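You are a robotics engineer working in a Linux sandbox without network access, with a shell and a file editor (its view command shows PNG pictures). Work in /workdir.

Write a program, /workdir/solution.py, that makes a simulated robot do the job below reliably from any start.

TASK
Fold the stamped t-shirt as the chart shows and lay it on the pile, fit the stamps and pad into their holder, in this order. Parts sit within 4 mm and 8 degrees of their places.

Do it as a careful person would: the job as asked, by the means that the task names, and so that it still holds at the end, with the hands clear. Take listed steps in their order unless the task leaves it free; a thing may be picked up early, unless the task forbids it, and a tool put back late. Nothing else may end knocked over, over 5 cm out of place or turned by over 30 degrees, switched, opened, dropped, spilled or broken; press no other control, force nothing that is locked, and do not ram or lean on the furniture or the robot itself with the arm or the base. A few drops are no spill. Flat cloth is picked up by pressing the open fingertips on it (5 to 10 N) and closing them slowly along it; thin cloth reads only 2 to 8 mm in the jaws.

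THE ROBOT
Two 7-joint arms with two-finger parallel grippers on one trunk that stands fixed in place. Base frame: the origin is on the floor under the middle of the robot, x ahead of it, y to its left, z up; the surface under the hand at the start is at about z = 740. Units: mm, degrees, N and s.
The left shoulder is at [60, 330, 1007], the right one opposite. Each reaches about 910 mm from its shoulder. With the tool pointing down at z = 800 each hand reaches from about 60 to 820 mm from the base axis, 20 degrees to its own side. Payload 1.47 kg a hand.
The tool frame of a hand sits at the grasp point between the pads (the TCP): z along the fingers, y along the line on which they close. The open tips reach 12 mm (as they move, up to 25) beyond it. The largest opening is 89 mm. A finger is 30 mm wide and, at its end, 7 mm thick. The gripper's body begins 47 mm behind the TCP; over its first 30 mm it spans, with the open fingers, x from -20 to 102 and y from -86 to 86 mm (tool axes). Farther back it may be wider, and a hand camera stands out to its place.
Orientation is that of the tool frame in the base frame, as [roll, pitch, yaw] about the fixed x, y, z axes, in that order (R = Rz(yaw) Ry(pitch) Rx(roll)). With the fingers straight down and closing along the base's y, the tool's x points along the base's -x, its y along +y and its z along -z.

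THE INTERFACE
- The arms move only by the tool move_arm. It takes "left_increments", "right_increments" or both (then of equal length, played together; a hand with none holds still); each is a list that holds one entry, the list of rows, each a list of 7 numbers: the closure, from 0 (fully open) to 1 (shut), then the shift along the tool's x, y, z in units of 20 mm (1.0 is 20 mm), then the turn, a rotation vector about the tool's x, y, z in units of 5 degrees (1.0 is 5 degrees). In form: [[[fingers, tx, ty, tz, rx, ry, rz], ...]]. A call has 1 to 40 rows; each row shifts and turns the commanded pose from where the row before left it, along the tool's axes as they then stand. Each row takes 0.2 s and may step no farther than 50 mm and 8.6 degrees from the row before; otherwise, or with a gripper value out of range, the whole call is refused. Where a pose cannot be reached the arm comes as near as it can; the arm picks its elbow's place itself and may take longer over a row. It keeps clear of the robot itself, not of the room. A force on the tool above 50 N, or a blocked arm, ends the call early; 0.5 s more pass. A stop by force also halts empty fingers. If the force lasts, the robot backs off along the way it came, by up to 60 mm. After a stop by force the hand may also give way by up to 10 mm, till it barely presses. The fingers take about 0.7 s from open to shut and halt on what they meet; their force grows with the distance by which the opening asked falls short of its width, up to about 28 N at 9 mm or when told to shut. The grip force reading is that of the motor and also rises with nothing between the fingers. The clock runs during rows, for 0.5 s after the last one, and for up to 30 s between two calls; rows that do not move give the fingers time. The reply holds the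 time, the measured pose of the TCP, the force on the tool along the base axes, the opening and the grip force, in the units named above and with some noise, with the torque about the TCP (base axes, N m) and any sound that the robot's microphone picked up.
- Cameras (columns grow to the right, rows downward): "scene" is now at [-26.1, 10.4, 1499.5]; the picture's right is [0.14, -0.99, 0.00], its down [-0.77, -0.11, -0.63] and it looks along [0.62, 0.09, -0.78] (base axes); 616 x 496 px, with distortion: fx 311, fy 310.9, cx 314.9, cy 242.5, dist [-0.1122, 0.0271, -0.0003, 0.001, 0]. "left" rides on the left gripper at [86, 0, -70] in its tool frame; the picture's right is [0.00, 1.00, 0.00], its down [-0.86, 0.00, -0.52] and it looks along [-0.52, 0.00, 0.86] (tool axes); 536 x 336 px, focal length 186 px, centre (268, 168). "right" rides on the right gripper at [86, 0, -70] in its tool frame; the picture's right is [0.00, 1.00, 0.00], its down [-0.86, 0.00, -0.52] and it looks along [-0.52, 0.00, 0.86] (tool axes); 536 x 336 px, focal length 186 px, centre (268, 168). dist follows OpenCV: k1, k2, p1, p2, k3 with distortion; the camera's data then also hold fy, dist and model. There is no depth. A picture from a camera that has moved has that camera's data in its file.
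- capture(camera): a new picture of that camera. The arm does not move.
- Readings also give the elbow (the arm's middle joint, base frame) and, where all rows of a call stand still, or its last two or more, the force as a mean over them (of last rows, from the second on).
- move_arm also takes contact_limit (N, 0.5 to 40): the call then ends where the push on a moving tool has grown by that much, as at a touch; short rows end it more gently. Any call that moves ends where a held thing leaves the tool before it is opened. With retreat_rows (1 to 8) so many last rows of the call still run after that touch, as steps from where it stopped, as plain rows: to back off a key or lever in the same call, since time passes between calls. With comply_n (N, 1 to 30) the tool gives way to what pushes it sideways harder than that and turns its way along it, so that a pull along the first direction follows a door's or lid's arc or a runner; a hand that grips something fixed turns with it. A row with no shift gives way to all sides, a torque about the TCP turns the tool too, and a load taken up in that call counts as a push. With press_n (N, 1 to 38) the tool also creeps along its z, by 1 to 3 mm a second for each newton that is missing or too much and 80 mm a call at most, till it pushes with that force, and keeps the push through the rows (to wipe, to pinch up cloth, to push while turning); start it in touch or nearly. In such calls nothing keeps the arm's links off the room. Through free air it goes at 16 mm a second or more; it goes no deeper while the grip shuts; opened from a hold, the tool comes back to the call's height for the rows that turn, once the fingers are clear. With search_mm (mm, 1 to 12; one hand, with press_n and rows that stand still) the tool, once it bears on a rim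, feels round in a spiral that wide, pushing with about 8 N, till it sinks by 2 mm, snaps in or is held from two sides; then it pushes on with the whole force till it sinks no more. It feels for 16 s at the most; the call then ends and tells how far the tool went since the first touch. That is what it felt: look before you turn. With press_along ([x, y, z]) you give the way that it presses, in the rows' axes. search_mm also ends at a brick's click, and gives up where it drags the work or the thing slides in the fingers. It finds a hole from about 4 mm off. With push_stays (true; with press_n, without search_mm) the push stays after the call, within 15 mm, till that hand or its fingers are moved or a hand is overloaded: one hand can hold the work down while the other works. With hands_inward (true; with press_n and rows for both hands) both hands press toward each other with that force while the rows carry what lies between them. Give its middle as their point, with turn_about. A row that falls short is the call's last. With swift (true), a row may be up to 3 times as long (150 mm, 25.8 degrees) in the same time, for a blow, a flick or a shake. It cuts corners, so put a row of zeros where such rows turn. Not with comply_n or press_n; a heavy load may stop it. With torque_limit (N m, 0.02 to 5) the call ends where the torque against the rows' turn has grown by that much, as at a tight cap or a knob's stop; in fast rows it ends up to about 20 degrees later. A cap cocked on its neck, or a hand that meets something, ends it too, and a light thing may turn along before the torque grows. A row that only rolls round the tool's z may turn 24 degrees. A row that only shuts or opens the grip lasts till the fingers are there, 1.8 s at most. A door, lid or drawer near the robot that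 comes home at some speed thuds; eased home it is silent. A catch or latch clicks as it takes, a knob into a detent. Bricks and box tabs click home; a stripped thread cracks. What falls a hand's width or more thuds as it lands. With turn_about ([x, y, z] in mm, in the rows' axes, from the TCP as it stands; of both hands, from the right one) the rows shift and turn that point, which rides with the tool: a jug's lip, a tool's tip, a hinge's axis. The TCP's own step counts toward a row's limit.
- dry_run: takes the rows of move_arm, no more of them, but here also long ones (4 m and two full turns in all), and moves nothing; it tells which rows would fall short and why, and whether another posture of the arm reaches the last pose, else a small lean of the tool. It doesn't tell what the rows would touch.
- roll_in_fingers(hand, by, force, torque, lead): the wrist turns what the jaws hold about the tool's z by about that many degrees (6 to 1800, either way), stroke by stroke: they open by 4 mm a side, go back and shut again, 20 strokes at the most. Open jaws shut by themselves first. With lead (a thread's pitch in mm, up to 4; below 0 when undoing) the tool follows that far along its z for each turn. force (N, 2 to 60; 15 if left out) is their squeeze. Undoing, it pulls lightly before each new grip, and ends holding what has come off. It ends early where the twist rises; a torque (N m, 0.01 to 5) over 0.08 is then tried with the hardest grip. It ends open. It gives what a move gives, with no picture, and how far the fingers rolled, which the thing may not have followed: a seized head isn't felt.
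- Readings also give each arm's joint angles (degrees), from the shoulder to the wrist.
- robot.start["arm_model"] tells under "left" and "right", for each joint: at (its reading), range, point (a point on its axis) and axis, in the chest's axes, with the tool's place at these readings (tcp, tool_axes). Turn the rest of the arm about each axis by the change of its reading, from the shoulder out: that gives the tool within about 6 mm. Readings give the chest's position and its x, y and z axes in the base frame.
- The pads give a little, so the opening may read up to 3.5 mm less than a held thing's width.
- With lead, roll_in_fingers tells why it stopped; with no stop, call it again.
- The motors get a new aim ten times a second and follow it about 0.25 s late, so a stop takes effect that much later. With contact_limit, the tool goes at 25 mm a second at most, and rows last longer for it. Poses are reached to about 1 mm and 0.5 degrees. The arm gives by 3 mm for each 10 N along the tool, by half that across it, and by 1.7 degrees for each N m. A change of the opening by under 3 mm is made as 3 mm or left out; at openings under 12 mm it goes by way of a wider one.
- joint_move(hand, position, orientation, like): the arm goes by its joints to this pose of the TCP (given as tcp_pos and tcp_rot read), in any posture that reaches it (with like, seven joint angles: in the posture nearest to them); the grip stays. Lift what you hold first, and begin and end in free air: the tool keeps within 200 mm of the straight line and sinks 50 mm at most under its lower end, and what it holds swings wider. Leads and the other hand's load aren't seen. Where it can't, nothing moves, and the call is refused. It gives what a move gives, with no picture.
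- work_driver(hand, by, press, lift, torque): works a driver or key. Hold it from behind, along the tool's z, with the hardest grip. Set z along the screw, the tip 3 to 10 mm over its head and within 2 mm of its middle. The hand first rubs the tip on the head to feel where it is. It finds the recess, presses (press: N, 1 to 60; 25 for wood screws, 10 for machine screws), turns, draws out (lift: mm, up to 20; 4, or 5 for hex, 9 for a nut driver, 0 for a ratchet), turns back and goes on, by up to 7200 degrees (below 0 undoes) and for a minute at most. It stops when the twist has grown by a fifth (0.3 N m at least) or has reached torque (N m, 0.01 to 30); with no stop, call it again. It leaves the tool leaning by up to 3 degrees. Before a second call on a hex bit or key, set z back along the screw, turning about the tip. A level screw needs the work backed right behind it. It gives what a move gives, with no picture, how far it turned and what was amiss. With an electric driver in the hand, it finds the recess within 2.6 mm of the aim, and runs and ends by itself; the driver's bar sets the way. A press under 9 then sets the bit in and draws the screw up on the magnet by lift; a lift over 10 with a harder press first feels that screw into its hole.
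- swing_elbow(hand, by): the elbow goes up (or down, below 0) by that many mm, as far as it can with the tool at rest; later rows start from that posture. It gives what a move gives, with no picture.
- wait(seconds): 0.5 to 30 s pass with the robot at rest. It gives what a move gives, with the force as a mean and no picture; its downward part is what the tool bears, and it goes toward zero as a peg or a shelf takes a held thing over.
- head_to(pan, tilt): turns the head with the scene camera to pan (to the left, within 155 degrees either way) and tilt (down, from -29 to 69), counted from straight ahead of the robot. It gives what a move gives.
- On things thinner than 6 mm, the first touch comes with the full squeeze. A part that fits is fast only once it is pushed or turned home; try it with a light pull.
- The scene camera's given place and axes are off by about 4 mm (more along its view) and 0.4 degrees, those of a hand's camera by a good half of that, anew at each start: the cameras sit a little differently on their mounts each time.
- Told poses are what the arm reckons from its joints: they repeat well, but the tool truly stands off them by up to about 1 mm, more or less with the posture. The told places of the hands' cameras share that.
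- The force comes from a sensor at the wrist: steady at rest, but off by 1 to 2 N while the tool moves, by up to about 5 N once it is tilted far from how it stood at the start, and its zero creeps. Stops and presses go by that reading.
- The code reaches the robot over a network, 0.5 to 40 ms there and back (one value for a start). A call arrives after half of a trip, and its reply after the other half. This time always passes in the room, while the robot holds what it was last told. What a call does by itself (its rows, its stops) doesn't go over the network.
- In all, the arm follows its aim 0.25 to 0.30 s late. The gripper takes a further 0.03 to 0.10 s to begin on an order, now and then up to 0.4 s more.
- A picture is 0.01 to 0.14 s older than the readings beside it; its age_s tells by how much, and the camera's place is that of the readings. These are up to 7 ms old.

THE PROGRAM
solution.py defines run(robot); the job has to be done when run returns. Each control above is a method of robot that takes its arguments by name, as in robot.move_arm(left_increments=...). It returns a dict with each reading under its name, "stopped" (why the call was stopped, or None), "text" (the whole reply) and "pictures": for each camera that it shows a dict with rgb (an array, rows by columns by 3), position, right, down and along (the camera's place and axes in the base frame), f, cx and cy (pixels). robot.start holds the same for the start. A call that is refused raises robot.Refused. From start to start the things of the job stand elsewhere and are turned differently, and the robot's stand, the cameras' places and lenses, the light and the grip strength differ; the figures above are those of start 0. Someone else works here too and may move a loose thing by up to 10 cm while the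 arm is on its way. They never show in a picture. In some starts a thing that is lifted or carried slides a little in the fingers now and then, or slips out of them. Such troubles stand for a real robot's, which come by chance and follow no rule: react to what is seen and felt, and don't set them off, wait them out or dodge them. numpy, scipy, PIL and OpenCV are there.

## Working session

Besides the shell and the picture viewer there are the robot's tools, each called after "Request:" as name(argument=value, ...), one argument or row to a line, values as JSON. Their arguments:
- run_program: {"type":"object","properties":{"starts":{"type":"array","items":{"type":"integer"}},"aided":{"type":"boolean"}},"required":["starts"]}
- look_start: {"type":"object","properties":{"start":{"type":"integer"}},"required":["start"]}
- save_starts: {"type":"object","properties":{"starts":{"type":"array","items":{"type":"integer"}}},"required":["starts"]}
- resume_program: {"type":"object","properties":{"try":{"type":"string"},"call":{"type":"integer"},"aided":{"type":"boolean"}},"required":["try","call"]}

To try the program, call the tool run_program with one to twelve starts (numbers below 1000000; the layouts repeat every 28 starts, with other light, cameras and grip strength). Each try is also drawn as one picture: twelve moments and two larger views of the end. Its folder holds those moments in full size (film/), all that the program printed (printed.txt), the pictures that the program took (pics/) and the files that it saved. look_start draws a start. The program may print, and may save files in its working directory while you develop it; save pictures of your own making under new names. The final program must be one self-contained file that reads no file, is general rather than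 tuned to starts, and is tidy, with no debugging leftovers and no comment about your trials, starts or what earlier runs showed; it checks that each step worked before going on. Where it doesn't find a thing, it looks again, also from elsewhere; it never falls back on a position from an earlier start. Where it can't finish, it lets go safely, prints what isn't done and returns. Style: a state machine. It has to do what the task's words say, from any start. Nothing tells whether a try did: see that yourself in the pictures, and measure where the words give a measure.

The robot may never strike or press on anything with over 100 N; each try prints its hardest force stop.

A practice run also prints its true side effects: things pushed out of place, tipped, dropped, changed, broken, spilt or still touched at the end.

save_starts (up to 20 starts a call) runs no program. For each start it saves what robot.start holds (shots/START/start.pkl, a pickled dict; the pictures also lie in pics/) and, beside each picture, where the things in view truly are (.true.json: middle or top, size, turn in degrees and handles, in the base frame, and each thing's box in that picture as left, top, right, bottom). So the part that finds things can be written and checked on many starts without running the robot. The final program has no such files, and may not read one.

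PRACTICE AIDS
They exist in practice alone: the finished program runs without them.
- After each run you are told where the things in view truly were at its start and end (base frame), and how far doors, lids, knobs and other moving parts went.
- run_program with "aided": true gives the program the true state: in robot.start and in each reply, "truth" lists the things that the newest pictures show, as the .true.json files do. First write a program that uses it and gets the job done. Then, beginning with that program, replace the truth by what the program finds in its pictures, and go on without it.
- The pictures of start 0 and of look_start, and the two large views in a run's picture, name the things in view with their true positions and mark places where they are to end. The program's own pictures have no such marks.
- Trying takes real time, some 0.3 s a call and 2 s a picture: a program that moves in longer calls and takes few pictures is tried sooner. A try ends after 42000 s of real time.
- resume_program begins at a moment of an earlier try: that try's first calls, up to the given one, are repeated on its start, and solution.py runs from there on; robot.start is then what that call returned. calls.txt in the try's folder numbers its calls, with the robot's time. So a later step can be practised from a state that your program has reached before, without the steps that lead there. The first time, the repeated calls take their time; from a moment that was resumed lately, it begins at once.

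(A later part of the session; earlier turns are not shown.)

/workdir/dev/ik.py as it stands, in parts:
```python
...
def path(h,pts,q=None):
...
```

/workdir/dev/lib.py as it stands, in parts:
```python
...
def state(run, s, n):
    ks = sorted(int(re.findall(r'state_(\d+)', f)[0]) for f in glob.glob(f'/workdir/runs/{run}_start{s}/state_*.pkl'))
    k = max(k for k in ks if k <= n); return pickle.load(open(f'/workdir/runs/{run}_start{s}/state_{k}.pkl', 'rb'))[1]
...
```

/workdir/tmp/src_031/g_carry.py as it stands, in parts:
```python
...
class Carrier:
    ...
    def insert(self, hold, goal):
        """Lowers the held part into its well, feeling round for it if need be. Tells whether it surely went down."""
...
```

View /workdir/tmp/a.png

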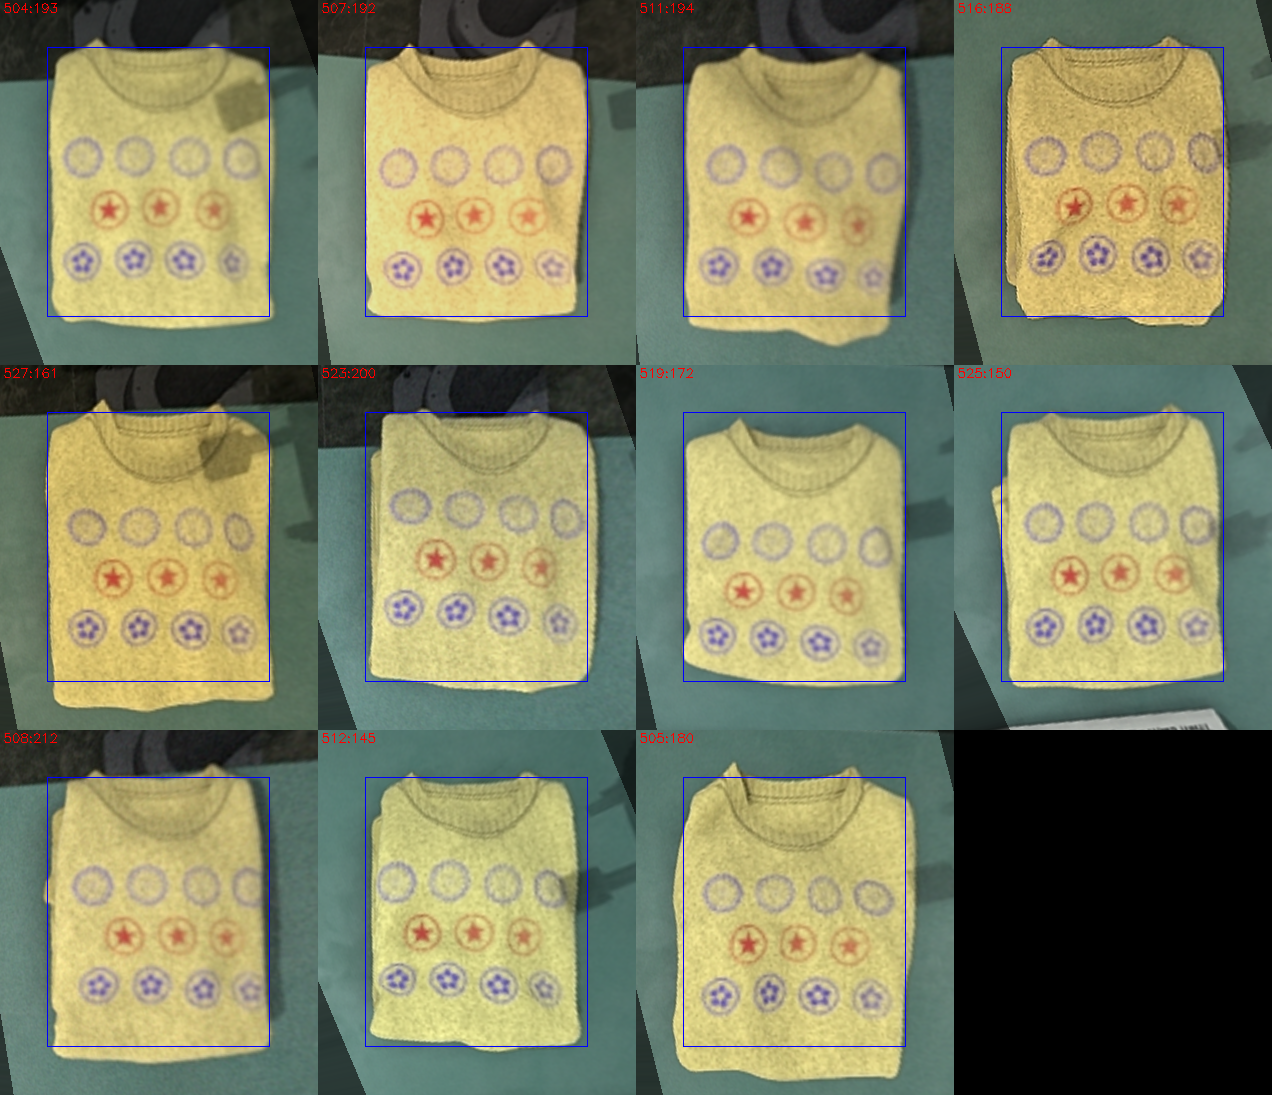

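```bash
cd /workdir && ls runs/031_start524 | head -30 | tr '\n' ' '; echo; grep -n "==\|!!" runs/031_start524/log.txt | tr '\n' ';' | cut -c1-900; echo; tail -25 runs/031_start524/log.txt | cut -c1-220; cat src/h_fold.py
```

```text
calls.txt film film.png log.txt pics printed.txt solution.py state_0.pkl state_102.pkl state_115.pkl state_122.pkl state_128.pkl state_30.pkl state_44.pkl state_56.pkl state_68.pkl state_80.pkl state_86.pkl 
1:== SURVEY call 0 t 0;38:== CLEAR call 30 t 48;57:== CLEAR call 44 t 74;74:== CLEAR call 56 t 90;91:== CLEAR call 68 t 112;108:== CLEAR call 80 t 128;115:!! TROUBLE stopped in row 1 (left hand): the force on the tool changed by as much as was asked; the commanded pose now lies on the row's line, as far along as the tool got;118:== CLEAR call 86 t 141;140:== CLEAR call 102 t 162;158:== CLEAR call 115 t 184;159:== OPEN_OUT call 115 t 184;167:!! TROUBLE the sleeve is out of reach;170:== OPEN_OUT call 122 t 196;177:!! TROUBLE the sleeve is out of reach;180:== OPEN_OUT call 128 t 204;184:== END t 208.2 real 633;

116 travel<rest<overview<pinch_sleeve 7 t189 R581 l[172, 729, 904] j[-6, -1, -75] o88.8 F[0, 0, 1] 
117 look_toward<overview<pinch_sleeve<open_out head_to t190 R584 
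118 look_toward<overview<pinch_sleeve<open_out PIC scene
  .. tips [([437, -54], 129, 0.26), ([592, -267], -57, 0.36), ([387, -157], 166, 0.38), ([467, -272], -115, 0.39), ([544, -280], -80, 0.4), ([420, -237], -135, 0.42)]
119 travel<close_view<look_closely<pinch_sleeve 11 t193 R593 r[584, -268, 947] j[35, -9, -86] o88.8 F[0, 0, 0] 
120 close_view<look_closely<pinch_sleeve<open_out PIC right
  .. tips [([611, -266], -46, 0.29), ([577, -138], 60, 0.32), ([479, -272], -119, 0.36), ([545, -284], -82, 0.39)]
!! TROUBLE the sleeve is out of reach
121 let_go 1 t195 R597 l[171, 729, 904] j[-6, -1, -75] o88.8 F[0, 0, 0] r[584, -268, 947] j[35, -9, -86] o88.8 F[0, 0, 0] 
122 let_go 3 t196 R601 l[171, 729, 904] j[-6, -1, -75] o60.0 F[0, 0, 0] r[584, -268, 947] j[35, -9, -86] o60.0 F[0, 0, 0] 
== OPEN_OUT call 122 t 196
123 travel<rest<overview<pinch_sleeve 11 t199 R608 r[170, -687, 906] j[-4, -2, -90] o60.0 F[0, 0, 0] 
124 look_toward<overview<pinch_sleeve<open_out PIC scene
  .. tips [([437, -54], 129, 0.26), ([594, -267], -56, 0.34), ([387, -157], 166, 0.38), ([467, -272], -115, 0.39), ([544, -280], -80, 0.4)]
125 travel<close_view<look_closely<pinch_sleeve 11 t202 R616 r[586, -268, 947] j[35, -9, -85] o88.8 F[0, 0, 0] 
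126 close_view<look_closely<pinch_sleeve<open_out PIC right
  .. tips [([611, -266], -46, 0.29), ([577, -140], 60, 0.33), ([479, -272], -119, 0.35), ([545, -284], -82, 0.38)]
!! TROUBLE the sleeve is out of reach
127 let_go 1 t203 R619 l[171, 730, 904] j[-6, -1, -75] o60.0 F[0, 0, 0] r[586, -268, 947] j[35, -9, -85] o88.8 F[0, 0, 0] 
128 let_go 3 t204 R623 l[170, 730, 904] j[-6, -1, -75] o60.0 F[0, 0, 0] r[586, -269, 947] j[35, -9, -85] o60.0 F[0, 0, 0] 
== OPEN_OUT call 128 t 204
129 travel<rest<overview<finish 11 t207 R629 r[171, -688, 904] j[-4, -1, -91] o60.0 F[0, 0, 0] 
130 look_toward<overview<finish head_to t208 R632 
131 look_toward<overview<finish PIC scene
== END t 208.2 real 633
# ---------------------------------------------------------------- handling the shirt

PINCH_DEPTH = 20.0
ALL_LAYERS = 5.0
SLEEVE_SPAN = 415.0
ACROSS = {hand: 90.0 * SIDE[hand] for hand in HANDS}
EDGE_HOLD, EDGE_LEAN = 64.0, 9.0
DRAW_STEP = 10.0
SWING = ((94, 465), (47, 462), (0, 452), (35, 420), (58, 378), (88, 341))


def fold_line(along):
    """How far from the middle the sides are folded. The hem is made narrower, to lie hidden in the folded shirt."""
    return 88 + 0.025 * along


@dataclass(frozen=True)
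class Pinch:
    """One finger stays on a point while the other sweeps up to it from a way. With no way, both close on it."""
    point: np.ndarray
    yaw: float
    way: np.ndarray = field(default_factory=lambda: np.zeros(2))
    opening: float = 40.0
    lean: np.ndarray = field(default_factory=lambda: np.zeros(2))

    def pose(self, hand, height, share=1.0):
        opening = self.opening * share
        point = raised(self.point + self.way * max(opening, 4) / 2, TABLE + height - tips_short(self.opening))
        return squarely(hand, Pose(point, self.yaw, self.lean, opening))

    def deeper(self, by):
        return replace(self, point=self.point - by * self.way, opening=self.opening + 1.5 * by)

    def turned_over(self, way, radius, height, steps, slack):
        """The poses that turn the pinched flap over, about a line that lies this far along a way, and take up its slack."""
        rise = 0.8 * radius + 0.4 * slack
        return [Pose(raised(self.point + way * radius * (1 - math.cos(angle)),
                            TABLE + 4 + rise * math.sin(angle) + height * angle / math.pi), self.yaw, self.lean)
                for angle in np.linspace(0, math.pi, steps + 1)[1:]]


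class Folder:
    """Spreads the shirt in the lane, folds it and lays it on the pile."""

    def __init__(self, arms, eyes, scene):
        self.arms, self.eyes, self.scene = arms, eyes, scene
        self.hem = self.packet = None
        self.misses = 0

    @property
    def room(self):
        return self.scene.table.room_for_shirt(self.scene.lane)

    def look(self, height=5):
        return self.scene.shirt(self.scene.overview(self.scene.lane), TABLE + height)

    def look_closely(self, xy, height, half):
        view = self.scene.close_view(raised(xy, TABLE + height), 2 * half, hand=RIGHT)
        return self.scene.shirt(view, TABLE + height, Grid.around(xy, half, 2.0))

    def pinch(self, pinches, height=10, force=7):
        """Pinches the cloth, with a deeper bite after a miss. Gives the pinches at the points that the fingers hold."""
        arms = self.arms
        pinches = {hand: pinch.deeper(6 * min(self.misses, 2)) for hand, pinch in pinches.items()}
        nearest = min(pinch.point[0] for pinch in pinches.values())
        arms.rest(*(hand for hand in HANDS if hand not in pinches and arms.asked[hand] > 0))
        arms.travel({hand: pinch.pose(hand, height + 60 + 0.2 * (pinch.point[0] - nearest))
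                     for hand, pinch in pinches.items()})
        arms.move({hand: [pinch.pose(hand, height)] for hand, pinch in pinches.items()})
        arms.move({hand: [pinch.pose(hand, height, share) for share in [1] * 7 + [0.8, 0.6, 0.4, 0.2, 0, 0]]
                   for hand, pinch in pinches.items()}, press_n=force)
        if min(arms.opening(hand) for hand in pinches) < 1.2:
            self.misses += 1
            raise Trouble('a pinch missed the cloth')
        self.misses = 0
        return {hand: replace(pinch, point=arms.pose(hand).point[:2]) for hand, pinch in pinches.items()}

    def release(self, hands, way, opening=30, stroke=0):
        """Opens and draws the hands off slowly. The finger over the trailing cloth stays still, or strokes its end down."""
        ways = {hand: [self.arms.pose(hand).moved(raised(way * (opening * share / 2 + stroke * part), -0.35 * stroke * part),
                                                  opening=opening * share)
                       for share, part in ((0.4, 0.15), (0.7, 0.4), (1, 0.7), (1, 1))] for hand in hands}
        self.arms.move({hand: way + [replace(way[-1], point=way[-1].at((0, 0, -50)))] for hand, way in ways.items()},
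                       step=17)

    def abreast(self, half, places, step=40):
        """Takes both hands, side by side over the lane, through places (x, height)."""
        self.arms.move({hand: [Pose(np.array([x, self.scene.lane + SIDE[hand] * half, TABLE + height]), ACROSS[hand])
                               for x, height in places] for hand in HANDS}, step=step)

    def pinch_sleeve(self):
        """Takes the end that juts out of the heap with the right hand."""
        rough = max(self.look(30).tips(), key=lambda tip: tip.point @ heading(-40))
        tips = self.look_closely(rough.inset(20), 25, 130).tips()
        tip = min(tips, key=lambda tip: length(tip.point - rough.point), default=rough)
        if length(tip.point - rough.point) > 45:
            raise Trouble('the shirt has been moved')
        pinches = [Pinch(tip.inset(22), bearing(tip.way) + 25 + turn, opening=45)
                   for turn in (0, 180, -20, 160, 20, 200, -45, 135, 45, 225, 90, 270)]
        pinches = [pinch for pinch in pinches if self.scene.table.allows(RIGHT, pinch.pose(RIGHT, 0))]
        if not pinches:
            raise Trouble('the sleeve is out of reach')
        self.pinch({RIGHT: pinches[0]}, height=14)
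        self.scene.heap = None

    def trail(self):
        """Hangs the shirt from the right hand and trails it over the table. Gives the tip that trails last."""
        x, lane, start = self.scene.table.front + 170, self.scene.lane, self.arms.pose(RIGHT)
        self.arms.move({RIGHT: [start.moved([-20, 0, 130]), Pose(np.array([x, lane + 100, TABLE + 470]), -70)]})
        self.arms.move({RIGHT: [Pose(np.array([x, lane - 180, TABLE + 250]), -90)]}, step=35)
        tips = self.scene.shirt(self.eyes.look_toward(np.array([500.0, lane])), TABLE + 8).tips()
        return max(tips, key=lambda tip: tip.point @ heading(85), default=None)

    def open_out(self):
        """Hangs the shirt between both hands by its sleeves and lays it down."""
        self.pinch_sleeve()
        tip = self.trail()
        if not tip:
            raise Trouble('the second sleeve was not found')
        self.pinch({LEFT: Pinch(tip.inset(12), ACROSS[LEFT], opening=45)})
        end = min(self.room - 100, self.scene.table.front + 390)
        start = max(end - 390, 280)
        self.arms.move({LEFT: [self.arms.pose(LEFT).lifted(130)], RIGHT: [self.arms.pose(RIGHT).lifted(30)]})
        self.abreast(SLEEVE_SPAN / 2, [(start + 20, 406), (start, 336), (end, 16)])
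        self.release(HANDS, heading(0))

    @property
    def hidden(self):
        """How much of the shirt hangs over the table's edge, or nearly so."""
        return max(self.scene.table.front + 5 - self.hem.origin[0], 0)

    def on_table(self, cloth):
        return cloth.grid.xy[..., 0] > self.scene.table.front + 14

    def find_hem(self, cloth):
        """Finds the hem, and tells whether it lies as it was laid. One that hangs over the edge is not judged by sight."""
        laid = self.hem and cloth.hem(self.hem.shifted((0.7 * self.hidden, 0)))
        if laid and self.hidden > 15:
            laid = laid.shifted((self.hem.origin[0] - laid.origin[0], 0))
        self.hem = laid or cloth.hem()
        return bool(laid)

    def hem_pinch(self, cloth, side):
        near = (self.hem.local(cloth.grid.xy)[..., 0] < 90 + self.hidden) & self.on_table(cloth)
        return self.hem.at(cloth.corner(self.hem, (-1, side), PINCH_DEPTH, near) + [5, 0])

    def flatten(self, cloth):
        """Hangs the shirt from the corners of its hem, swings its collar out ahead and lays it along the lane."""
        hem, front, half = self.hem, self.scene.table.front, HEM_WIDTH / 2 - PINCH_DEPTH
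        held = self.pinch({hand: Pinch(self.hem_pinch(cloth, SIDE[hand]), hem.angle + ACROSS[hand], -hem.u) for hand in HANDS})
        tail = max(np.mean([hem.local(pinch.point)[0] for pinch in held.values()]) - 30, 0)
        far = min(self.room - 15, 800, front + 442)
        self.abreast(half, [(front + 170, 160), (far - 140, 380 - tail), (far - 140, 465 - tail)])
        self.arms.call('wait', seconds=1.0)
        self.abreast(half, [(far - back, height - tail) for back, height in SWING]
                     + [(far - 412 + tail, 20), (far - 425 + tail, 12)], step=49.5)
        self.release(HANDS, heading(180))
        self.hem = Frame(np.array([far - 437, self.scene.lane]))

    def uncovered(self, cloth, width):
        """The area that the shirt leaves bare where its body should lie."""
        start = self.hidden + 15
        return cloth.missing(self.hem.shifted(((start + 380) / 2, 0)).at(rectangle(380 - start, width)))

    def lies_flat(self, cloth, slack):
        """Whether the whole body lies open along the lane."""
        return (self.uncovered(cloth, HEM_WIDTH - 40) < 100 * slack and cloth.ends(self.hem, 65)[1] > SHIRT_LENGTH - slack
                and abs(self.hem.angle) < 15 and abs(self.hem.origin[1] - self.scene.lane) < 50)

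    def turn_over(self, pinches, way, radius, height, steps, slack=0, stroke=0):
        """Pinches a flap and turns it over along a way. The radius is reckoned from the point that a hand holds."""
        self.arms.move({hand: pinch.turned_over(way, radius(pinch.point), height + stroke / 2, steps, slack)
                        for hand, pinch in self.pinch(pinches, height).items()}, step=42)
        self.release(pinches, way, stroke=stroke)

    def side_pinch(self, hand, point):
        side = SIDE[hand]
        return Pinch(point, side * max(side * self.hem.angle, side * azimuth(hand, point) + 10), side * self.hem.v)

    def fold_side(self, cloth, hand):
        """Folds in what lies beyond the fold line on one hand's side. Tells whether there was anything."""
        hem, side, pinches = self.hem, SIDE[hand], {}
        along, across = np.moveaxis(hem.local(cloth.grid.xy), -1, 0)
        beyond = (side * across > fold_line(along) + 4) & self.on_table(cloth)
        for name, among, toward in ((hand, along > 240, 0.5), (OTHER[hand], along < 120 + self.hidden / 2, -1)):
            corner = cloth.corner(hem, (toward, side), PINCH_DEPTH, beyond & among)
            if corner is not None:
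                pinch = self.side_pinch(hand, hem.at(corner + [0, -5 * side]))
                pinches[name] = pinch if name == hand else replace(pinch, yaw=hem.angle + 180)

        def radius(point):
            along, across = hem.local(point)
            return side * across - fold_line(along)

        if pinches:
            self.turn_over(pinches, -side * hem.v, radius, 10, 8)
        return bool(pinches)

    def tuck_in(self, cloth, hand):
        """Lays an end that juts out of the strip on one hand's side back onto it. Tells whether there was one."""
        side, places = SIDE[hand], np.arange(self.hidden + 120, 385, 6)
        edge = cloth.edges(self.hem, places)[HANDS.index(hand)]
        jut = side * edge - fold_line(places)
        jut -= max(np.percentile(jut, 30), -3)
        if jut.max() < 15:
            return False
        point = self.hem.at((places[jut > jut.max() - 4].mean(), edge[jut.argmax()] - side * min(jut.max() - 3, 22)))
        self.turn_over({hand: self.side_pinch(hand, point)}, -side * self.hem.v, lambda _: 12 + jut.max(), 16, 6)
        return True

    @staticmethod
    def edge_pinches(frame, opening):
        """Both hands side by side on the near edge of the folded shirt, with their cameras turned outward."""
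        return {hand: Pinch(frame.at((22, EDGE_HOLD * SIDE[hand])), frame.angle - ACROSS[hand], -frame.u, opening,
                            -EDGE_LEAN * SIDE[hand] * frame.v) for hand in HANDS}

    def fold_hem(self, cloth):
        """Brings the hem of the strip up to the collar. Tells whether it is up.

        A hem that hangs far over the edge is first drawn onto the table; the slack rises in an arch toward the middle.
        """
        hidden, far = self.hidden, cloth.ends(self.hem, 55)[1]
        strip = cloth.centred(self.hem, (hidden + 25, hidden + 50, far - 85, far - 55))
        if hidden > 42:
            self.turn_over(self.edge_pinches(strip.shifted((hidden + 50, 0)), 40), strip.u, lambda _: hidden / 2 - 5, 18, 6)
            self.hem = strip.shifted((hidden, 0))
            return False
        near = cloth.ends(strip, 55)[0] if hidden < 15 else far - SHIRT_LENGTH
        self.turn_over(self.edge_pinches(strip.shifted((max(near, hidden - 15) + 2, 0)), 43), strip.u,
                       lambda point: (near + far) / 2 - 14 - strip.local(point)[0], 18, 12,
                       slack=max(SHIRT_LENGTH - far + near, 0), stroke=28)
        self.packet = strip.shifted((far - 110, 0))
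        return True

    def draw_square(self, goal):
        """Draws the shirt on over the pile till its print comes to a goal, each hand as far as its side lags."""
        guess = goal.shifted((DRAW_STEP, 0))
        seen = find_print(self.eyes.look_toward(np.array([500.0, self.scene.lane])), guess) or guess
        along, across = goal.local(seen.origin)
        skew = np.clip(math.radians(wrap(seen.angle - goal.angle)) * 0.6 + across / 250, -0.2, 0.2)
        pull = max(along, abs(skew) * EDGE_HOLD / 2)
        self.arms.move({hand: [self.arms.pose(hand).moved(raised(-goal.u * (pull + SIDE[hand] * skew * EDGE_HOLD), 0))]
                        for hand in HANDS}, step=8)

    def stack(self, packet_length):
        """Lifts the folded shirt by its fold and lays it the other side up on the pile."""
        spine, pile = self.packet.shifted((-packet_length / 2, 0)), self.scene.pile.frame
        pinches = self.pinch(self.edge_pinches(spine.shifted((14, 0)), 62), height=22, force=8)
        if min(self.arms.opening(hand) for hand in HANDS) < ALL_LAYERS:
            self.release(HANDS, -spine.u, 44)
            pinches = self.pinch(self.edge_pinches(spine.shifted((22, 0)), 70), height=22, force=10)
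        asides = {hand: spine.local(pinch.point)[1] for hand, pinch in pinches.items()}

        def sweep(frame, places, step):
            self.arms.move({hand: [Pose(raised(frame.at((along, asides[hand])), TABLE + height),
                                        frame.angle - ACROSS[hand], -EDGE_LEAN * SIDE[hand] * frame.v)
                                   for along, height in places] for hand in HANDS}, step=step)

        edge, hang = Frame(pile.at((packet_length / 2, 0)), pile.angle + 180), PILE.height + packet_length
        sweep(spine, [(30, 60), (30, hang + 4)], 30)
        sweep(edge, [(-45, hang + 20), (-45, hang - 25)], 30)
        sweep(edge, [(60, hang - 65), (packet_length - 75, PILE.height + 80), (packet_length - 54, PILE.height + 40)], 25)
        for left_over in (DRAW_STEP, 0):
            self.draw_square(pile.shifted((packet_length / 2 - 90 + left_over, 0)))
        self.release(HANDS, edge.u, 44, stroke=36)
```

```bash
cd /workdir && cat src/d_table.py; cat src/b_arms.py
```

```text
# ---------------------------------------------------------------- the table

ROOM = Grid((100, -1400), (1150, 900), 4.0)
TABLE_WIDTH = 1400.0


@dataclass
class Table:
    """The green table, the chart on it and the bare part of the table beside it."""
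    front: float
    left: float
    right: float
    chart: Frame
    chart_width: float
    spare: np.ndarray

    @property
    def outline(self):
        return np.array([[self.front, self.left], [self.front, self.right],
                         [self.front + 680, self.right], [self.front + 680, self.left]])

    def room_for_shirt(self, y):
        """How far ahead the chart lets the collar of a shirt come, spread in a lane about this y."""
        foot = self.chart.at([(0, v) for v in np.linspace(-1, 1, 60) * self.chart_width / 2])
        aside = np.abs(foot[:, 1] - y)
        return (foot[:, 0] + 0.4 * np.maximum(aside - 55, 0))[aside < 260].min(initial=self.front + 560)

    def chart_gap(self, points):
        """The least distance of these points from the chart, which leans back."""
        ahead, aside = self.chart.local(points[:, :2]).T
        height = points[:, 2] - TABLE
        return np.max([CHART_SLOPE * height - ahead, np.abs(aside) - self.chart_width / 2,
                       height - CHART_HEIGHT], axis=0).min()

    def allows(self, hand, pose):
        body = pose.at(BODY)
        return (in_reach(hand, pose) and not cramped(hand, pose) and 8 < twist(hand, pose) < 352
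                and span(OTHER[hand], pose.point) > 265
                and self.chart_gap(body) > 5 and body[:, 1].min() > self.left - TABLE_WIDTH + 25)

    def bare(self, grid):
        """The cells of a grid that lie on the table, before the chart or beside it."""
        ahead, aside = np.moveaxis(self.chart.local(grid.xy), -1, 0)
        return grid.fill(self.outline, 40) & ((ahead < 70) | (np.abs(aside) > self.chart_width / 2 + 60))


def find_table(view):
    top = TopView(view, ROOM, TABLE)
    green = largest(ROOM.opened(top.green & (top.light > 0.45) | top.cloth & (ROOM.xy[..., 0] < 750), 10))
    xs, ys = ROOM.xy[..., 0], ROOM.xy[..., 1]
    columns = green.sum(axis=0) * ROOM.cell > 150
    if columns.sum() * ROOM.cell < 600:
        return None
    front = np.percentile(np.where(green, xs, np.inf).min(axis=0)[columns], 35)
    rows = (ROOM.us > front + 30) & (ROOM.us < front + 400)
    left = np.percentile(np.where(green, ys, -1e4).max(axis=1)[rows], 70)
    right = np.percentile(np.where(green, ys, 1e4).min(axis=1)[rows], 10)

    behind = (xs > front + 330) & (xs < front + 640) & (ys < left - 60) & (ys > right + 60)
    paper = behind & top.seen & (top.light > 1.2) & ~(top.green | top.cloth | top.wood)
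    paper = largest(ROOM.opened(ROOM.closed(paper, 20), 12))
    if not paper.any():
        return None
    hull = cv2.approxPolyDP(cv2.convexHull(np.float32(ROOM.xy[paper])), 7, True)[:, 0].astype(float)
    start, end = max(zip(hull, np.roll(hull, -1, axis=0)),
                     key=lambda edge: (edge[0] - edge[1])[1] - 2 * abs((edge[0] - edge[1])[0]))
    chart = Frame((start + end) / 2, bearing(start - end) - 90)

    beside = top.seen & (ys > left + 40) & (ys < left + 460) & (xs > front - 20) & (xs < front + 500)
    even = np.abs(ROOM.blur(top.light, 4) / ROOM.blur(top.light, 14) - 1) < 0.07
    spare = beside & even & (top.red > 0.13) & (top.red < 0.4) & (top.light > 0.6)
    return Table(front, left, right, chart, length(end - start) + 60, ROOM.opened(spare, 20))


# ---------------------------------------------------------------- the arms

SHOULDER = {hand: np.array([60.0, 330.0 * SIDE[hand], 1007.0]) for hand in HANDS}
REST_JOINTS = [-73.0, -10.0, 0.0, 138.0, 0.0, 52.0]
WRIST_BACK, WRIST_ASIDE, WRIST_REACH = 247.0, 76.0, 634.0
FULL_OPENING = 88.7
TIP = 24.0
CAMERA = np.array([86.0, 0.0, -70.0 - TIP])
BODY = np.array([*itertools.product((-15, 15), (-30, 30), (0,)), *itertools.product((-20, 102), (-86, 86), (-71,)),
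                 *itertools.product((115,), (-45, 45), (-94,)), *itertools.product((-45, 45), (-45, 45), (-130, -250))])


def tips_short(opening):
    """How far the fingertips draw back from their shut place at this opening."""
    swing = math.asin(max(opening / 2 - 8.9, 0) / 55)
    return max(TIP - (55 * math.cos(swing) - 30.0), 0.0)


@dataclass(frozen=True)
class Pose:
    """A hand, told by its shut fingertips.

    At yaw 0 the fingers close along y and the camera is on the robot's side. The lean is a level
    vector: the way in which the fingers point, and by how many degrees. An opening of None stays.
    """
    point: np.ndarray
    yaw: float
    lean: np.ndarray = field(default_factory=lambda: np.zeros(2))
    opening: float = None

    @cached_property
    def axes(self):
        leaning = Rotation.from_rotvec([self.lean[1], -self.lean[0], 0], degrees=True)
        return (leaning * Rotation.from_euler('yz', [180, self.yaw], degrees=True)).as_matrix()

    @property
    def tcp(self):
        return self.point - TIP * self.axes[:, 2]

    def at(self, local):
        return self.point + np.asarray(local, float) @ self.axes.T

    def moved(self, shift, **changes):
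        return replace(self, point=self.point + np.asarray(shift, float), **changes)

    def lifted(self, by, **changes):
        return self.moved([0, 0, by], **changes)

    def toward(self, goal, share):
        return Pose(self.point + (goal.point - self.point) * share, self.yaw + (goal.yaw - self.yaw) * share,
                    self.lean + (goal.lean - self.lean) * share, goal.opening)


def azimuth(hand, point):
    return bearing(point[:2] - SHOULDER[hand][:2])


def span(hand, point):
    """How far a place lies from a shoulder, as seen from above."""
    return length(point[:2] - SHOULDER[hand][:2])


def twist(hand, pose):
    """The roll of the wrist; its stops are near 0 and 360, with the camera toward the shoulder."""
    return (pose.yaw - azimuth(hand, pose.point)) % 360


def in_reach(hand, pose):
    along = pose.axes[:, 2]
    wrist = pose.tcp - WRIST_BACK * along - SHOULDER[hand]
    return length(wrist - WRIST_ASIDE * unit(wrist - (wrist @ along) * along)) < WRIST_REACH


def cramped(hand, pose):
    """Whether the wrist would come too near its shoulder."""
    return span(hand, pose.at((0, 0, -230))) < 210


def stretched(hand, pose, way=None):
    """The pose, leaning as far as it needs to be in reach: along the arm, or else along the given way."""
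    way = heading(azimuth(hand, pose.point)) if way is None else way
    way = -way if span(hand, pose.point) < 400 and cramped(hand, pose) else way
    for angle in range(0, 60, 2):
        leaning = replace(pose, lean=pose.lean + angle * way)
        if in_reach(hand, leaning) and (angle > 22 or not cramped(hand, leaning)):
            break
    return leaning


def squarely(hand, pose):
    """The pose, leaning as far as its reach needs, but only so that both fingertips stay level."""
    way = heading(pose.yaw)
    return stretched(hand, pose, way if way @ heading(azimuth(hand, pose.point)) > 0 else -way)


def looking(hand, target, distance, yaw):
    """The pose in which the hand's camera has a target in the part of its picture that the fingers leave free."""
    pose = Pose(target, yaw, opening=FULL_OPENING)
    for _ in range(4):
        point = target - pose.axes @ (CAMERA + distance * unit([-0.27, 0, 1]))
        pose = stretched(hand, Pose(point, yaw, opening=FULL_OPENING))
    return pose


class Arms:
    """Moves the hands through poses and keeps the newest readings."""

    def __init__(self, robot):
        self.robot = robot
        self.readings = robot.start
        self.asked = {hand: self.opening(hand) for hand in HANDS}
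        self.resting = {LEFT: np.array([170.0, 730.0, 880.0]), RIGHT: np.array([170.0, -630.0, 880.0])}
        self.clearance = lambda points: math.inf

    def call(self, control, **arguments):
        try:
            self.readings = getattr(self.robot, control)(**arguments)
        except self.robot.Refused as refusal:
            self.readings = self.robot.wait(seconds=0.5)
            raise Trouble(f'{control} was refused: {refusal}') from refusal
        return self.readings['stopped']

    def opening(self, hand):
        return self.readings[hand + '_opening']

    def pose(self, hand):
        axes = Rotation.from_euler('xyz', self.readings[hand + '_tcp_rot'], degrees=True).as_matrix()
        point = np.array(self.readings[hand + '_tcp_pos']) + TIP * axes[:, 2]
        lean = unit(axes[:2, 2]) * math.degrees(math.acos(min(1.0, -axes[2, 2])))
        upright = Pose(point, 0, lean).axes.T @ axes
        yaw = -bearing(upright[:2, 0])
        rolled = azimuth(hand, point) + 180 + SIDE[hand] * self.readings[hand + '_joint angles'][6]
        return Pose(point, rolled + wrap(yaw - rolled), lean, self.asked[hand])

    def next_pose(self, hand, last, goal, free):
        """The goal, leaning into reach and away from the chart.

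        A free hand turns the long way round to avoid the wrist's stops; any other stays at the stop.
        """
        facing, slack = azimuth(hand, goal.point), 2 if free else 100
        rolls = [roll for roll in twist(hand, goal) + np.array([-360, 0, 360]) if -slack < roll < 360 + slack]
        roll = np.clip(min(rolls, key=lambda roll: abs(facing + roll - last.yaw)), 6, 354)
        pose = stretched(hand, replace(goal, yaw=facing + roll,
                                       opening=last.opening if goal.opening is None else goal.opening))
        while self.clearance(pose.at(BODY[4:])) < 4 and pose.lean[0] < 34:
            pose = replace(pose, lean=pose.lean + [2, 0])
        return pose

    @staticmethod
    def rows(poses):
        rows = []
        for before, after in zip(poses, poses[1:]):
            axes = before.axes
            shift = axes.T @ (after.tcp - before.tcp) / 20
            turn = Rotation.from_matrix(axes.T @ after.axes).as_rotvec(degrees=True) / 5
            closure = np.clip(1 - after.opening / FULL_OPENING, 0, 1)
            rows.append([float(value) for value in (closure, *shift, *turn)])
        return rows

    @staticmethod
    def between(hand, last, goal, share, curved):
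        """A pose on the straight way, or on a curve round the shoulder."""
        pose = last.toward(goal, share)
        if not curved:
            return pose
        radius, angle = np.dot([1 - share, share], [(span(hand, end.point), azimuth(hand, end.point)) for end in (last, goal)])
        return replace(pose, point=raised(SHOULDER[hand][:2] + radius * heading(angle), pose.point[2]))

    def follow(self, ways, step=45.0, turn=8.0, curved=False, **options):
        """Takes each hand through its poses, both in step. Tells why it stopped, or None."""
        paths = {hand: [self.pose(hand)] for hand in ways}
        for index in range(max(len(way) for way in ways.values())):
            legs = {hand: (path[-1], self.next_pose(hand, path[-1], ways[hand][:index + 1][-1], curved))
                    for hand, path in paths.items()}
            count = max(math.ceil(max(length(goal.point - last.point) / step, 0.5,
                                      (abs(goal.yaw - last.yaw) + length(goal.lean - last.lean)) / turn))
                        for last, goal in legs.values())
            for hand, (last, goal) in legs.items():
                paths[hand] += [self.between(hand, last, goal, (k + 1) / count, curved) for k in range(count)]
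        size = 40 if options.keys() & {'press_n', 'swift'} else 16
        for first in range(0, max(len(path) for path in paths.values()) - 1, size):
            parts = {hand: path[first:first + size + 1] for hand, path in paths.items()}
            self.asked.update({hand: part[-1].opening for hand, part in parts.items()})
            stopped = self.call('move_arm', **options,
                                **{hand + '_increments': [self.rows(part)] for hand, part in parts.items()})
            if stopped:
                return stopped
        for hand, path in paths.items():
            if 'press_n' not in options and length(self.pose(hand).point - path[-1].point) > 25:
                return f'the {hand} hand fell short'
        return None

    def move(self, ways, **options):
        stopped = self.follow(ways, **options)
        if stopped:
            raise Trouble(stopped)

    def way_to(self, hand, goal, height):
        """Poses that lead to a goal at a safe height, drawn in toward the robot as far as the chart needs."""
        start, end = (pose.lifted(max(height - pose.point[2], 0)) for pose in (self.pose(hand), goal))
        end = self.next_pose(hand, start, end, True)
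        for back in (0, 60, 130, 220):
            drawn_in = [pose.moved([-np.clip(pose.point[0] - 250, 0, back), 0, 0]) for pose in (start, end) if back]
            way = [start, *drawn_in, end]
            if all(self.clearance(self.between(hand, last, following, share, True).at(BODY)) > 0
                   for last, following in zip(way, way[1:]) for share in np.linspace(0.1, 0.9, 9)):
                break
        return way + [goal]

    def travel(self, goals, height=TABLE + 110):
        """Brings empty hands briskly to their goals."""
        self.move({hand: self.way_to(hand, goal, height) for hand, goal in goals.items()},
                  step=70, turn=18, curved=True, swift=True)

    def askew(self, hand):
        """How far the arm's links have rolled out of their upright plane."""
        return np.abs(self.readings[hand + '_joint angles'])[[2, 4]].max()

    def rest(self, *hands):
        """Takes hands out of the way and out of the head's view, and sets their elbows upright.

        A hand that stands under the other arm first comes out sideways.
        """
        goals, (near, far) = {}, sorted(HANDS, key=lambda hand: self.pose(hand).point[0])
        ahead, aside, _ = self.pose(far).point - self.pose(near).point
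        if near in hands and ahead > 150 and abs(aside) < 150:
            self.follow({near: [self.pose(near).moved([0, 130 * SIDE[near], 0])]})
        for hand in hands:
            now, point = self.pose(hand), self.resting[hand]
            if length(now.point - point) > 20:
                goals[hand] = Pose(point, azimuth(hand, point) + np.clip(now.yaw - azimuth(hand, now.point), 60, 300))
        if goals:
            self.travel(goals)
        for hand in hands:
            if self.askew(hand) > 25:
                with contextlib.suppress(Trouble):
                    self.call('joint_move', hand=hand, position=self.readings[hand + '_tcp_pos'],
                              orientation=self.readings[hand + '_tcp_rot'],
                              like=REST_JOINTS + [float(SIDE[hand] * (twist(hand, self.pose(hand)) - 180))])

    def lift_off(self, hand, height):
        """Raises an empty hand. A first call may end where the fingers part from something soft."""
        way = {hand: [self.pose(hand).lifted(height)]}
        if self.follow(way, step=16):
            self.move(way, step=16)

    def touch_down(self, hand, depth, force):
        """Lowers the hand until it meets something; tells whether it did."""
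        return bool(self.follow({hand: [self.pose(hand).lifted(-depth)]}, step=4, contact_limit=force))

    def grip(self, hand, opening):
        self.move({hand: [replace(self.pose(hand), opening=opening)]})

    def let_go(self):
        """Sets down what the hands hold, opens them and takes them clear of the table and of the other arm."""
        for hand in HANDS:
            if self.asked[hand] == 0 and self.opening(hand) > 15:
                self.touch_down(hand, self.pose(hand).point[2] - TABLE, 4)
            if self.asked[hand] == 0:
                opening = np.clip(self.opening(hand) + 16, 44, FULL_OPENING)
                self.follow({hand: [replace(self.pose(hand), opening=opening)]})
        self.follow({hand: [self.pose(hand).lifted(max(TABLE + 110 - self.pose(hand).point[2], 0))] for hand in HANDS},
                    step=20)
        self.follow({hand: [replace(self.pose(hand), opening=60)] * 3 for hand in HANDS})
        for hand in HANDS:
            if span(OTHER[hand], self.pose(hand).point) < 330:
                self.follow({hand: [self.pose(hand).moved([100, 100 * SIDE[hand], 0])]})
```

View /workdir/runs/031_start524/pics/124_scene.png

```text
The path /workdir/runs/031_start524/pics/124_scene.png does not exist. Please provide a valid path.
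```

```bash
cd /workdir && cat tmp/t30.py; cat dev/lib.py | head -70; python3 tmp/t30.py 2 031:524:124 031:524:126 | tail -3; python3 - <<'E'
import sys; sys.path.insert(0,'/workdir/dev')
from lib import *
d=state('031',524,122); print(d['table'][:5], d['lane'])
E
```

```text
# t30.py run:start:call ... : raw pictures, enlarged
import sys; sys.path.insert(0,'/workdir/dev')
from lib import *
ims=[]
for a in sys.argv[2:]:
    r,s,n=a.split(':'); im=cv2.imread(rfile(r,s,int(n))); im=cv2.resize(im,None,fx=1.5,fy=1.5,interpolation=cv2.INTER_CUBIC); cv2.putText(im,a,(3,14),0,0.5,(0,0,255),1); ims.append(im)
sheet(ims,int(sys.argv[1]))
"""Loads the sources as one module, plus helpers for offline checks."""
import glob, json, pickle, sys, types, time
import numpy as np, cv2
S = types.ModuleType('S'); sys.modules['S'] = S
exec(compile(''.join(open(f).read() for f in sorted(glob.glob('/workdir/src/[a-z]_*.py'))), 'src', 'exec'), S.__dict__)
def pic(f):
    p = json.load(open(f[:-4] + '.json')); p['rgb'] = cv2.imread(f)[:, :, ::-1].copy(); return p
def view(f, ref=None, mount=None):
    cam = f[:-4].split('_')[-1]; p = pic(f); m = np.zeros(6) if mount is None else mount
    r = ref or f[:f.rindex('/')] + '/000_%s.png' % cam
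    return S.View(cam, p, m, S.table_colour(S.View(cam, pic(r), m)))
def truth(n):
    t = {}
    for c in ('left', 'right', 'scene'):
        t.update({x['name']: x for x in json.load(open(f'/workdir/shots/{n}/pics/000_{c}.true.json'))['things']})
    return t
class Canvas:
    def __init__(s, v, grid, z=742, zoom=1):
        s.g, s.k = grid, zoom; rgb, seen = v.rectify(grid, z)
        s.im = np.clip(rgb * 230 / np.percentile(rgb[seen], 99.5) * (0.4 + 0.6 * seen[..., None]), 0, 255).astype(np.uint8)[::-1, ::-1, ::-1].copy()
        s.im = cv2.resize(s.im, None, fx=zoom, fy=zoom, interpolation=cv2.INTER_CUBIC)
    def px(s, xy):
        i = (np.array(s.g.shape) - 1 - s.g.index(np.asarray(xy, float)) + 0.5) * s.k - 0.5
        return np.int32(np.round(i[..., ::-1]))
    def poly(s, xy, col=(0, 0, 255), closed=True): cv2.polylines(s.im, [s.px(xy)], closed, col, 1)
    def dot(s, xy, col=(0, 0, 255), r=3): cv2.circle(s.im, tuple(map(int, s.px(xy))), r, col, -1)
    def mask(s, m, col=(255, 0, 255)):
        m = cv2.resize(np.uint8(m[::-1, ::-1]), s.im.shape[1::-1], interpolation=cv2.INTER_NEAREST)
        cv2.drawContours(s.im, cv2.findContours(m, cv2.RETR_LIST, cv2.CHAIN_APPROX_NONE)[0], -1, col, 1)
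    def text(s, t, row=0, col=(255, 255, 255)): cv2.putText(s.im, str(t), (3, 12 + 13 * row), 0, 0.42, col, 1)
def sheet(cs, cols, out='/workdir/tmp/a.png'):
    ims = [getattr(c, 'im', c) for c in cs]; H = max(i.shape[0] for i in ims); W = max(i.shape[1] for i in ims)
    o = np.zeros((-(-len(ims) // cols) * H, cols * W, 3), np.uint8)
    for k, i in enumerate(ims): o[k // cols * H:k // cols * H + i.shape[0], k % cols * W:k % cols * W + i.shape[1]] = i
    cv2.imwrite(out, o)
import re, os
def log(run, s):
    return open(f'/workdir/runs/{run}_start{s}/log.txt').read().split('\n')
def truths(run, s):
    """call number -> {name: thing} as last seen"""
    out, now = {}, {}
    for l in open(f'/workdir/runs/{run}_start{s}/truth.jsonl'):
        r = json.loads(l); now = dict(now)
        for t in r['things']: now[t['name'].split()[0] if 'fabric' in t['name'] else t['name']] = t
        out[r['n']] = now
    return out
def state(run, s, n):
    ks = sorted(int(re.findall(r'state_(\d+)', f)[0]) for f in glob.glob(f'/workdir/runs/{run}_start{s}/state_*.pkl'))
    k = max(k for k in ks if k <= n); return pickle.load(open(f'/workdir/runs/{run}_start{s}/state_{k}.pkl', 'rb'))[1]
def rview(run, s, n, later=False):
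    f = rfile(run, s, n); cam = f[:-4].split('_')[-1]; d = state(run, s, n + 40 * later)
    return S.View(cam, pic(f), d['mounts'][cam], d['colours'][cam])
def calls(run, s, pattern):
    return [int(l.split()[0]) for l in log(run, s) if re.search(pattern, l) and l[0].isdigit()]
KEY = {'square stamp': 'square', 'round stamp': 'round', 'hexagon stamp': 'hexagon', 'oblong stamp': 'oblong', 'ink pad': 'fabric', 'holder': 'stamp holder'}
def rfile(run, s, n):
    P = sorted((p for p in glob.glob(f'/workdir/runs/{run}_start{s}/pics/*.png') if '/000_' not in p), key=lambda p: int(p.split('/')[-1].split('_')[0]))
    C = calls(run, s, ' PIC '); return P[C.index(n) + len(P) - len(C)]
def titem(shape, t):
    x = t.get(KEY[shape.name])
    return x and S.Item(shape, S.Frame(np.array(x['centre'][:2]), x['yaw']), x['centre'][2] - shape.height / 2 + (0.5 if shape is S.HOLDER else 0))
(np.float64(192.00000000000003), np.float64(548.0), np.float64(-824.0), (array([ 618., -268.]), 1.71835800165546), 460.17995951821473) 46.14521243300055
```

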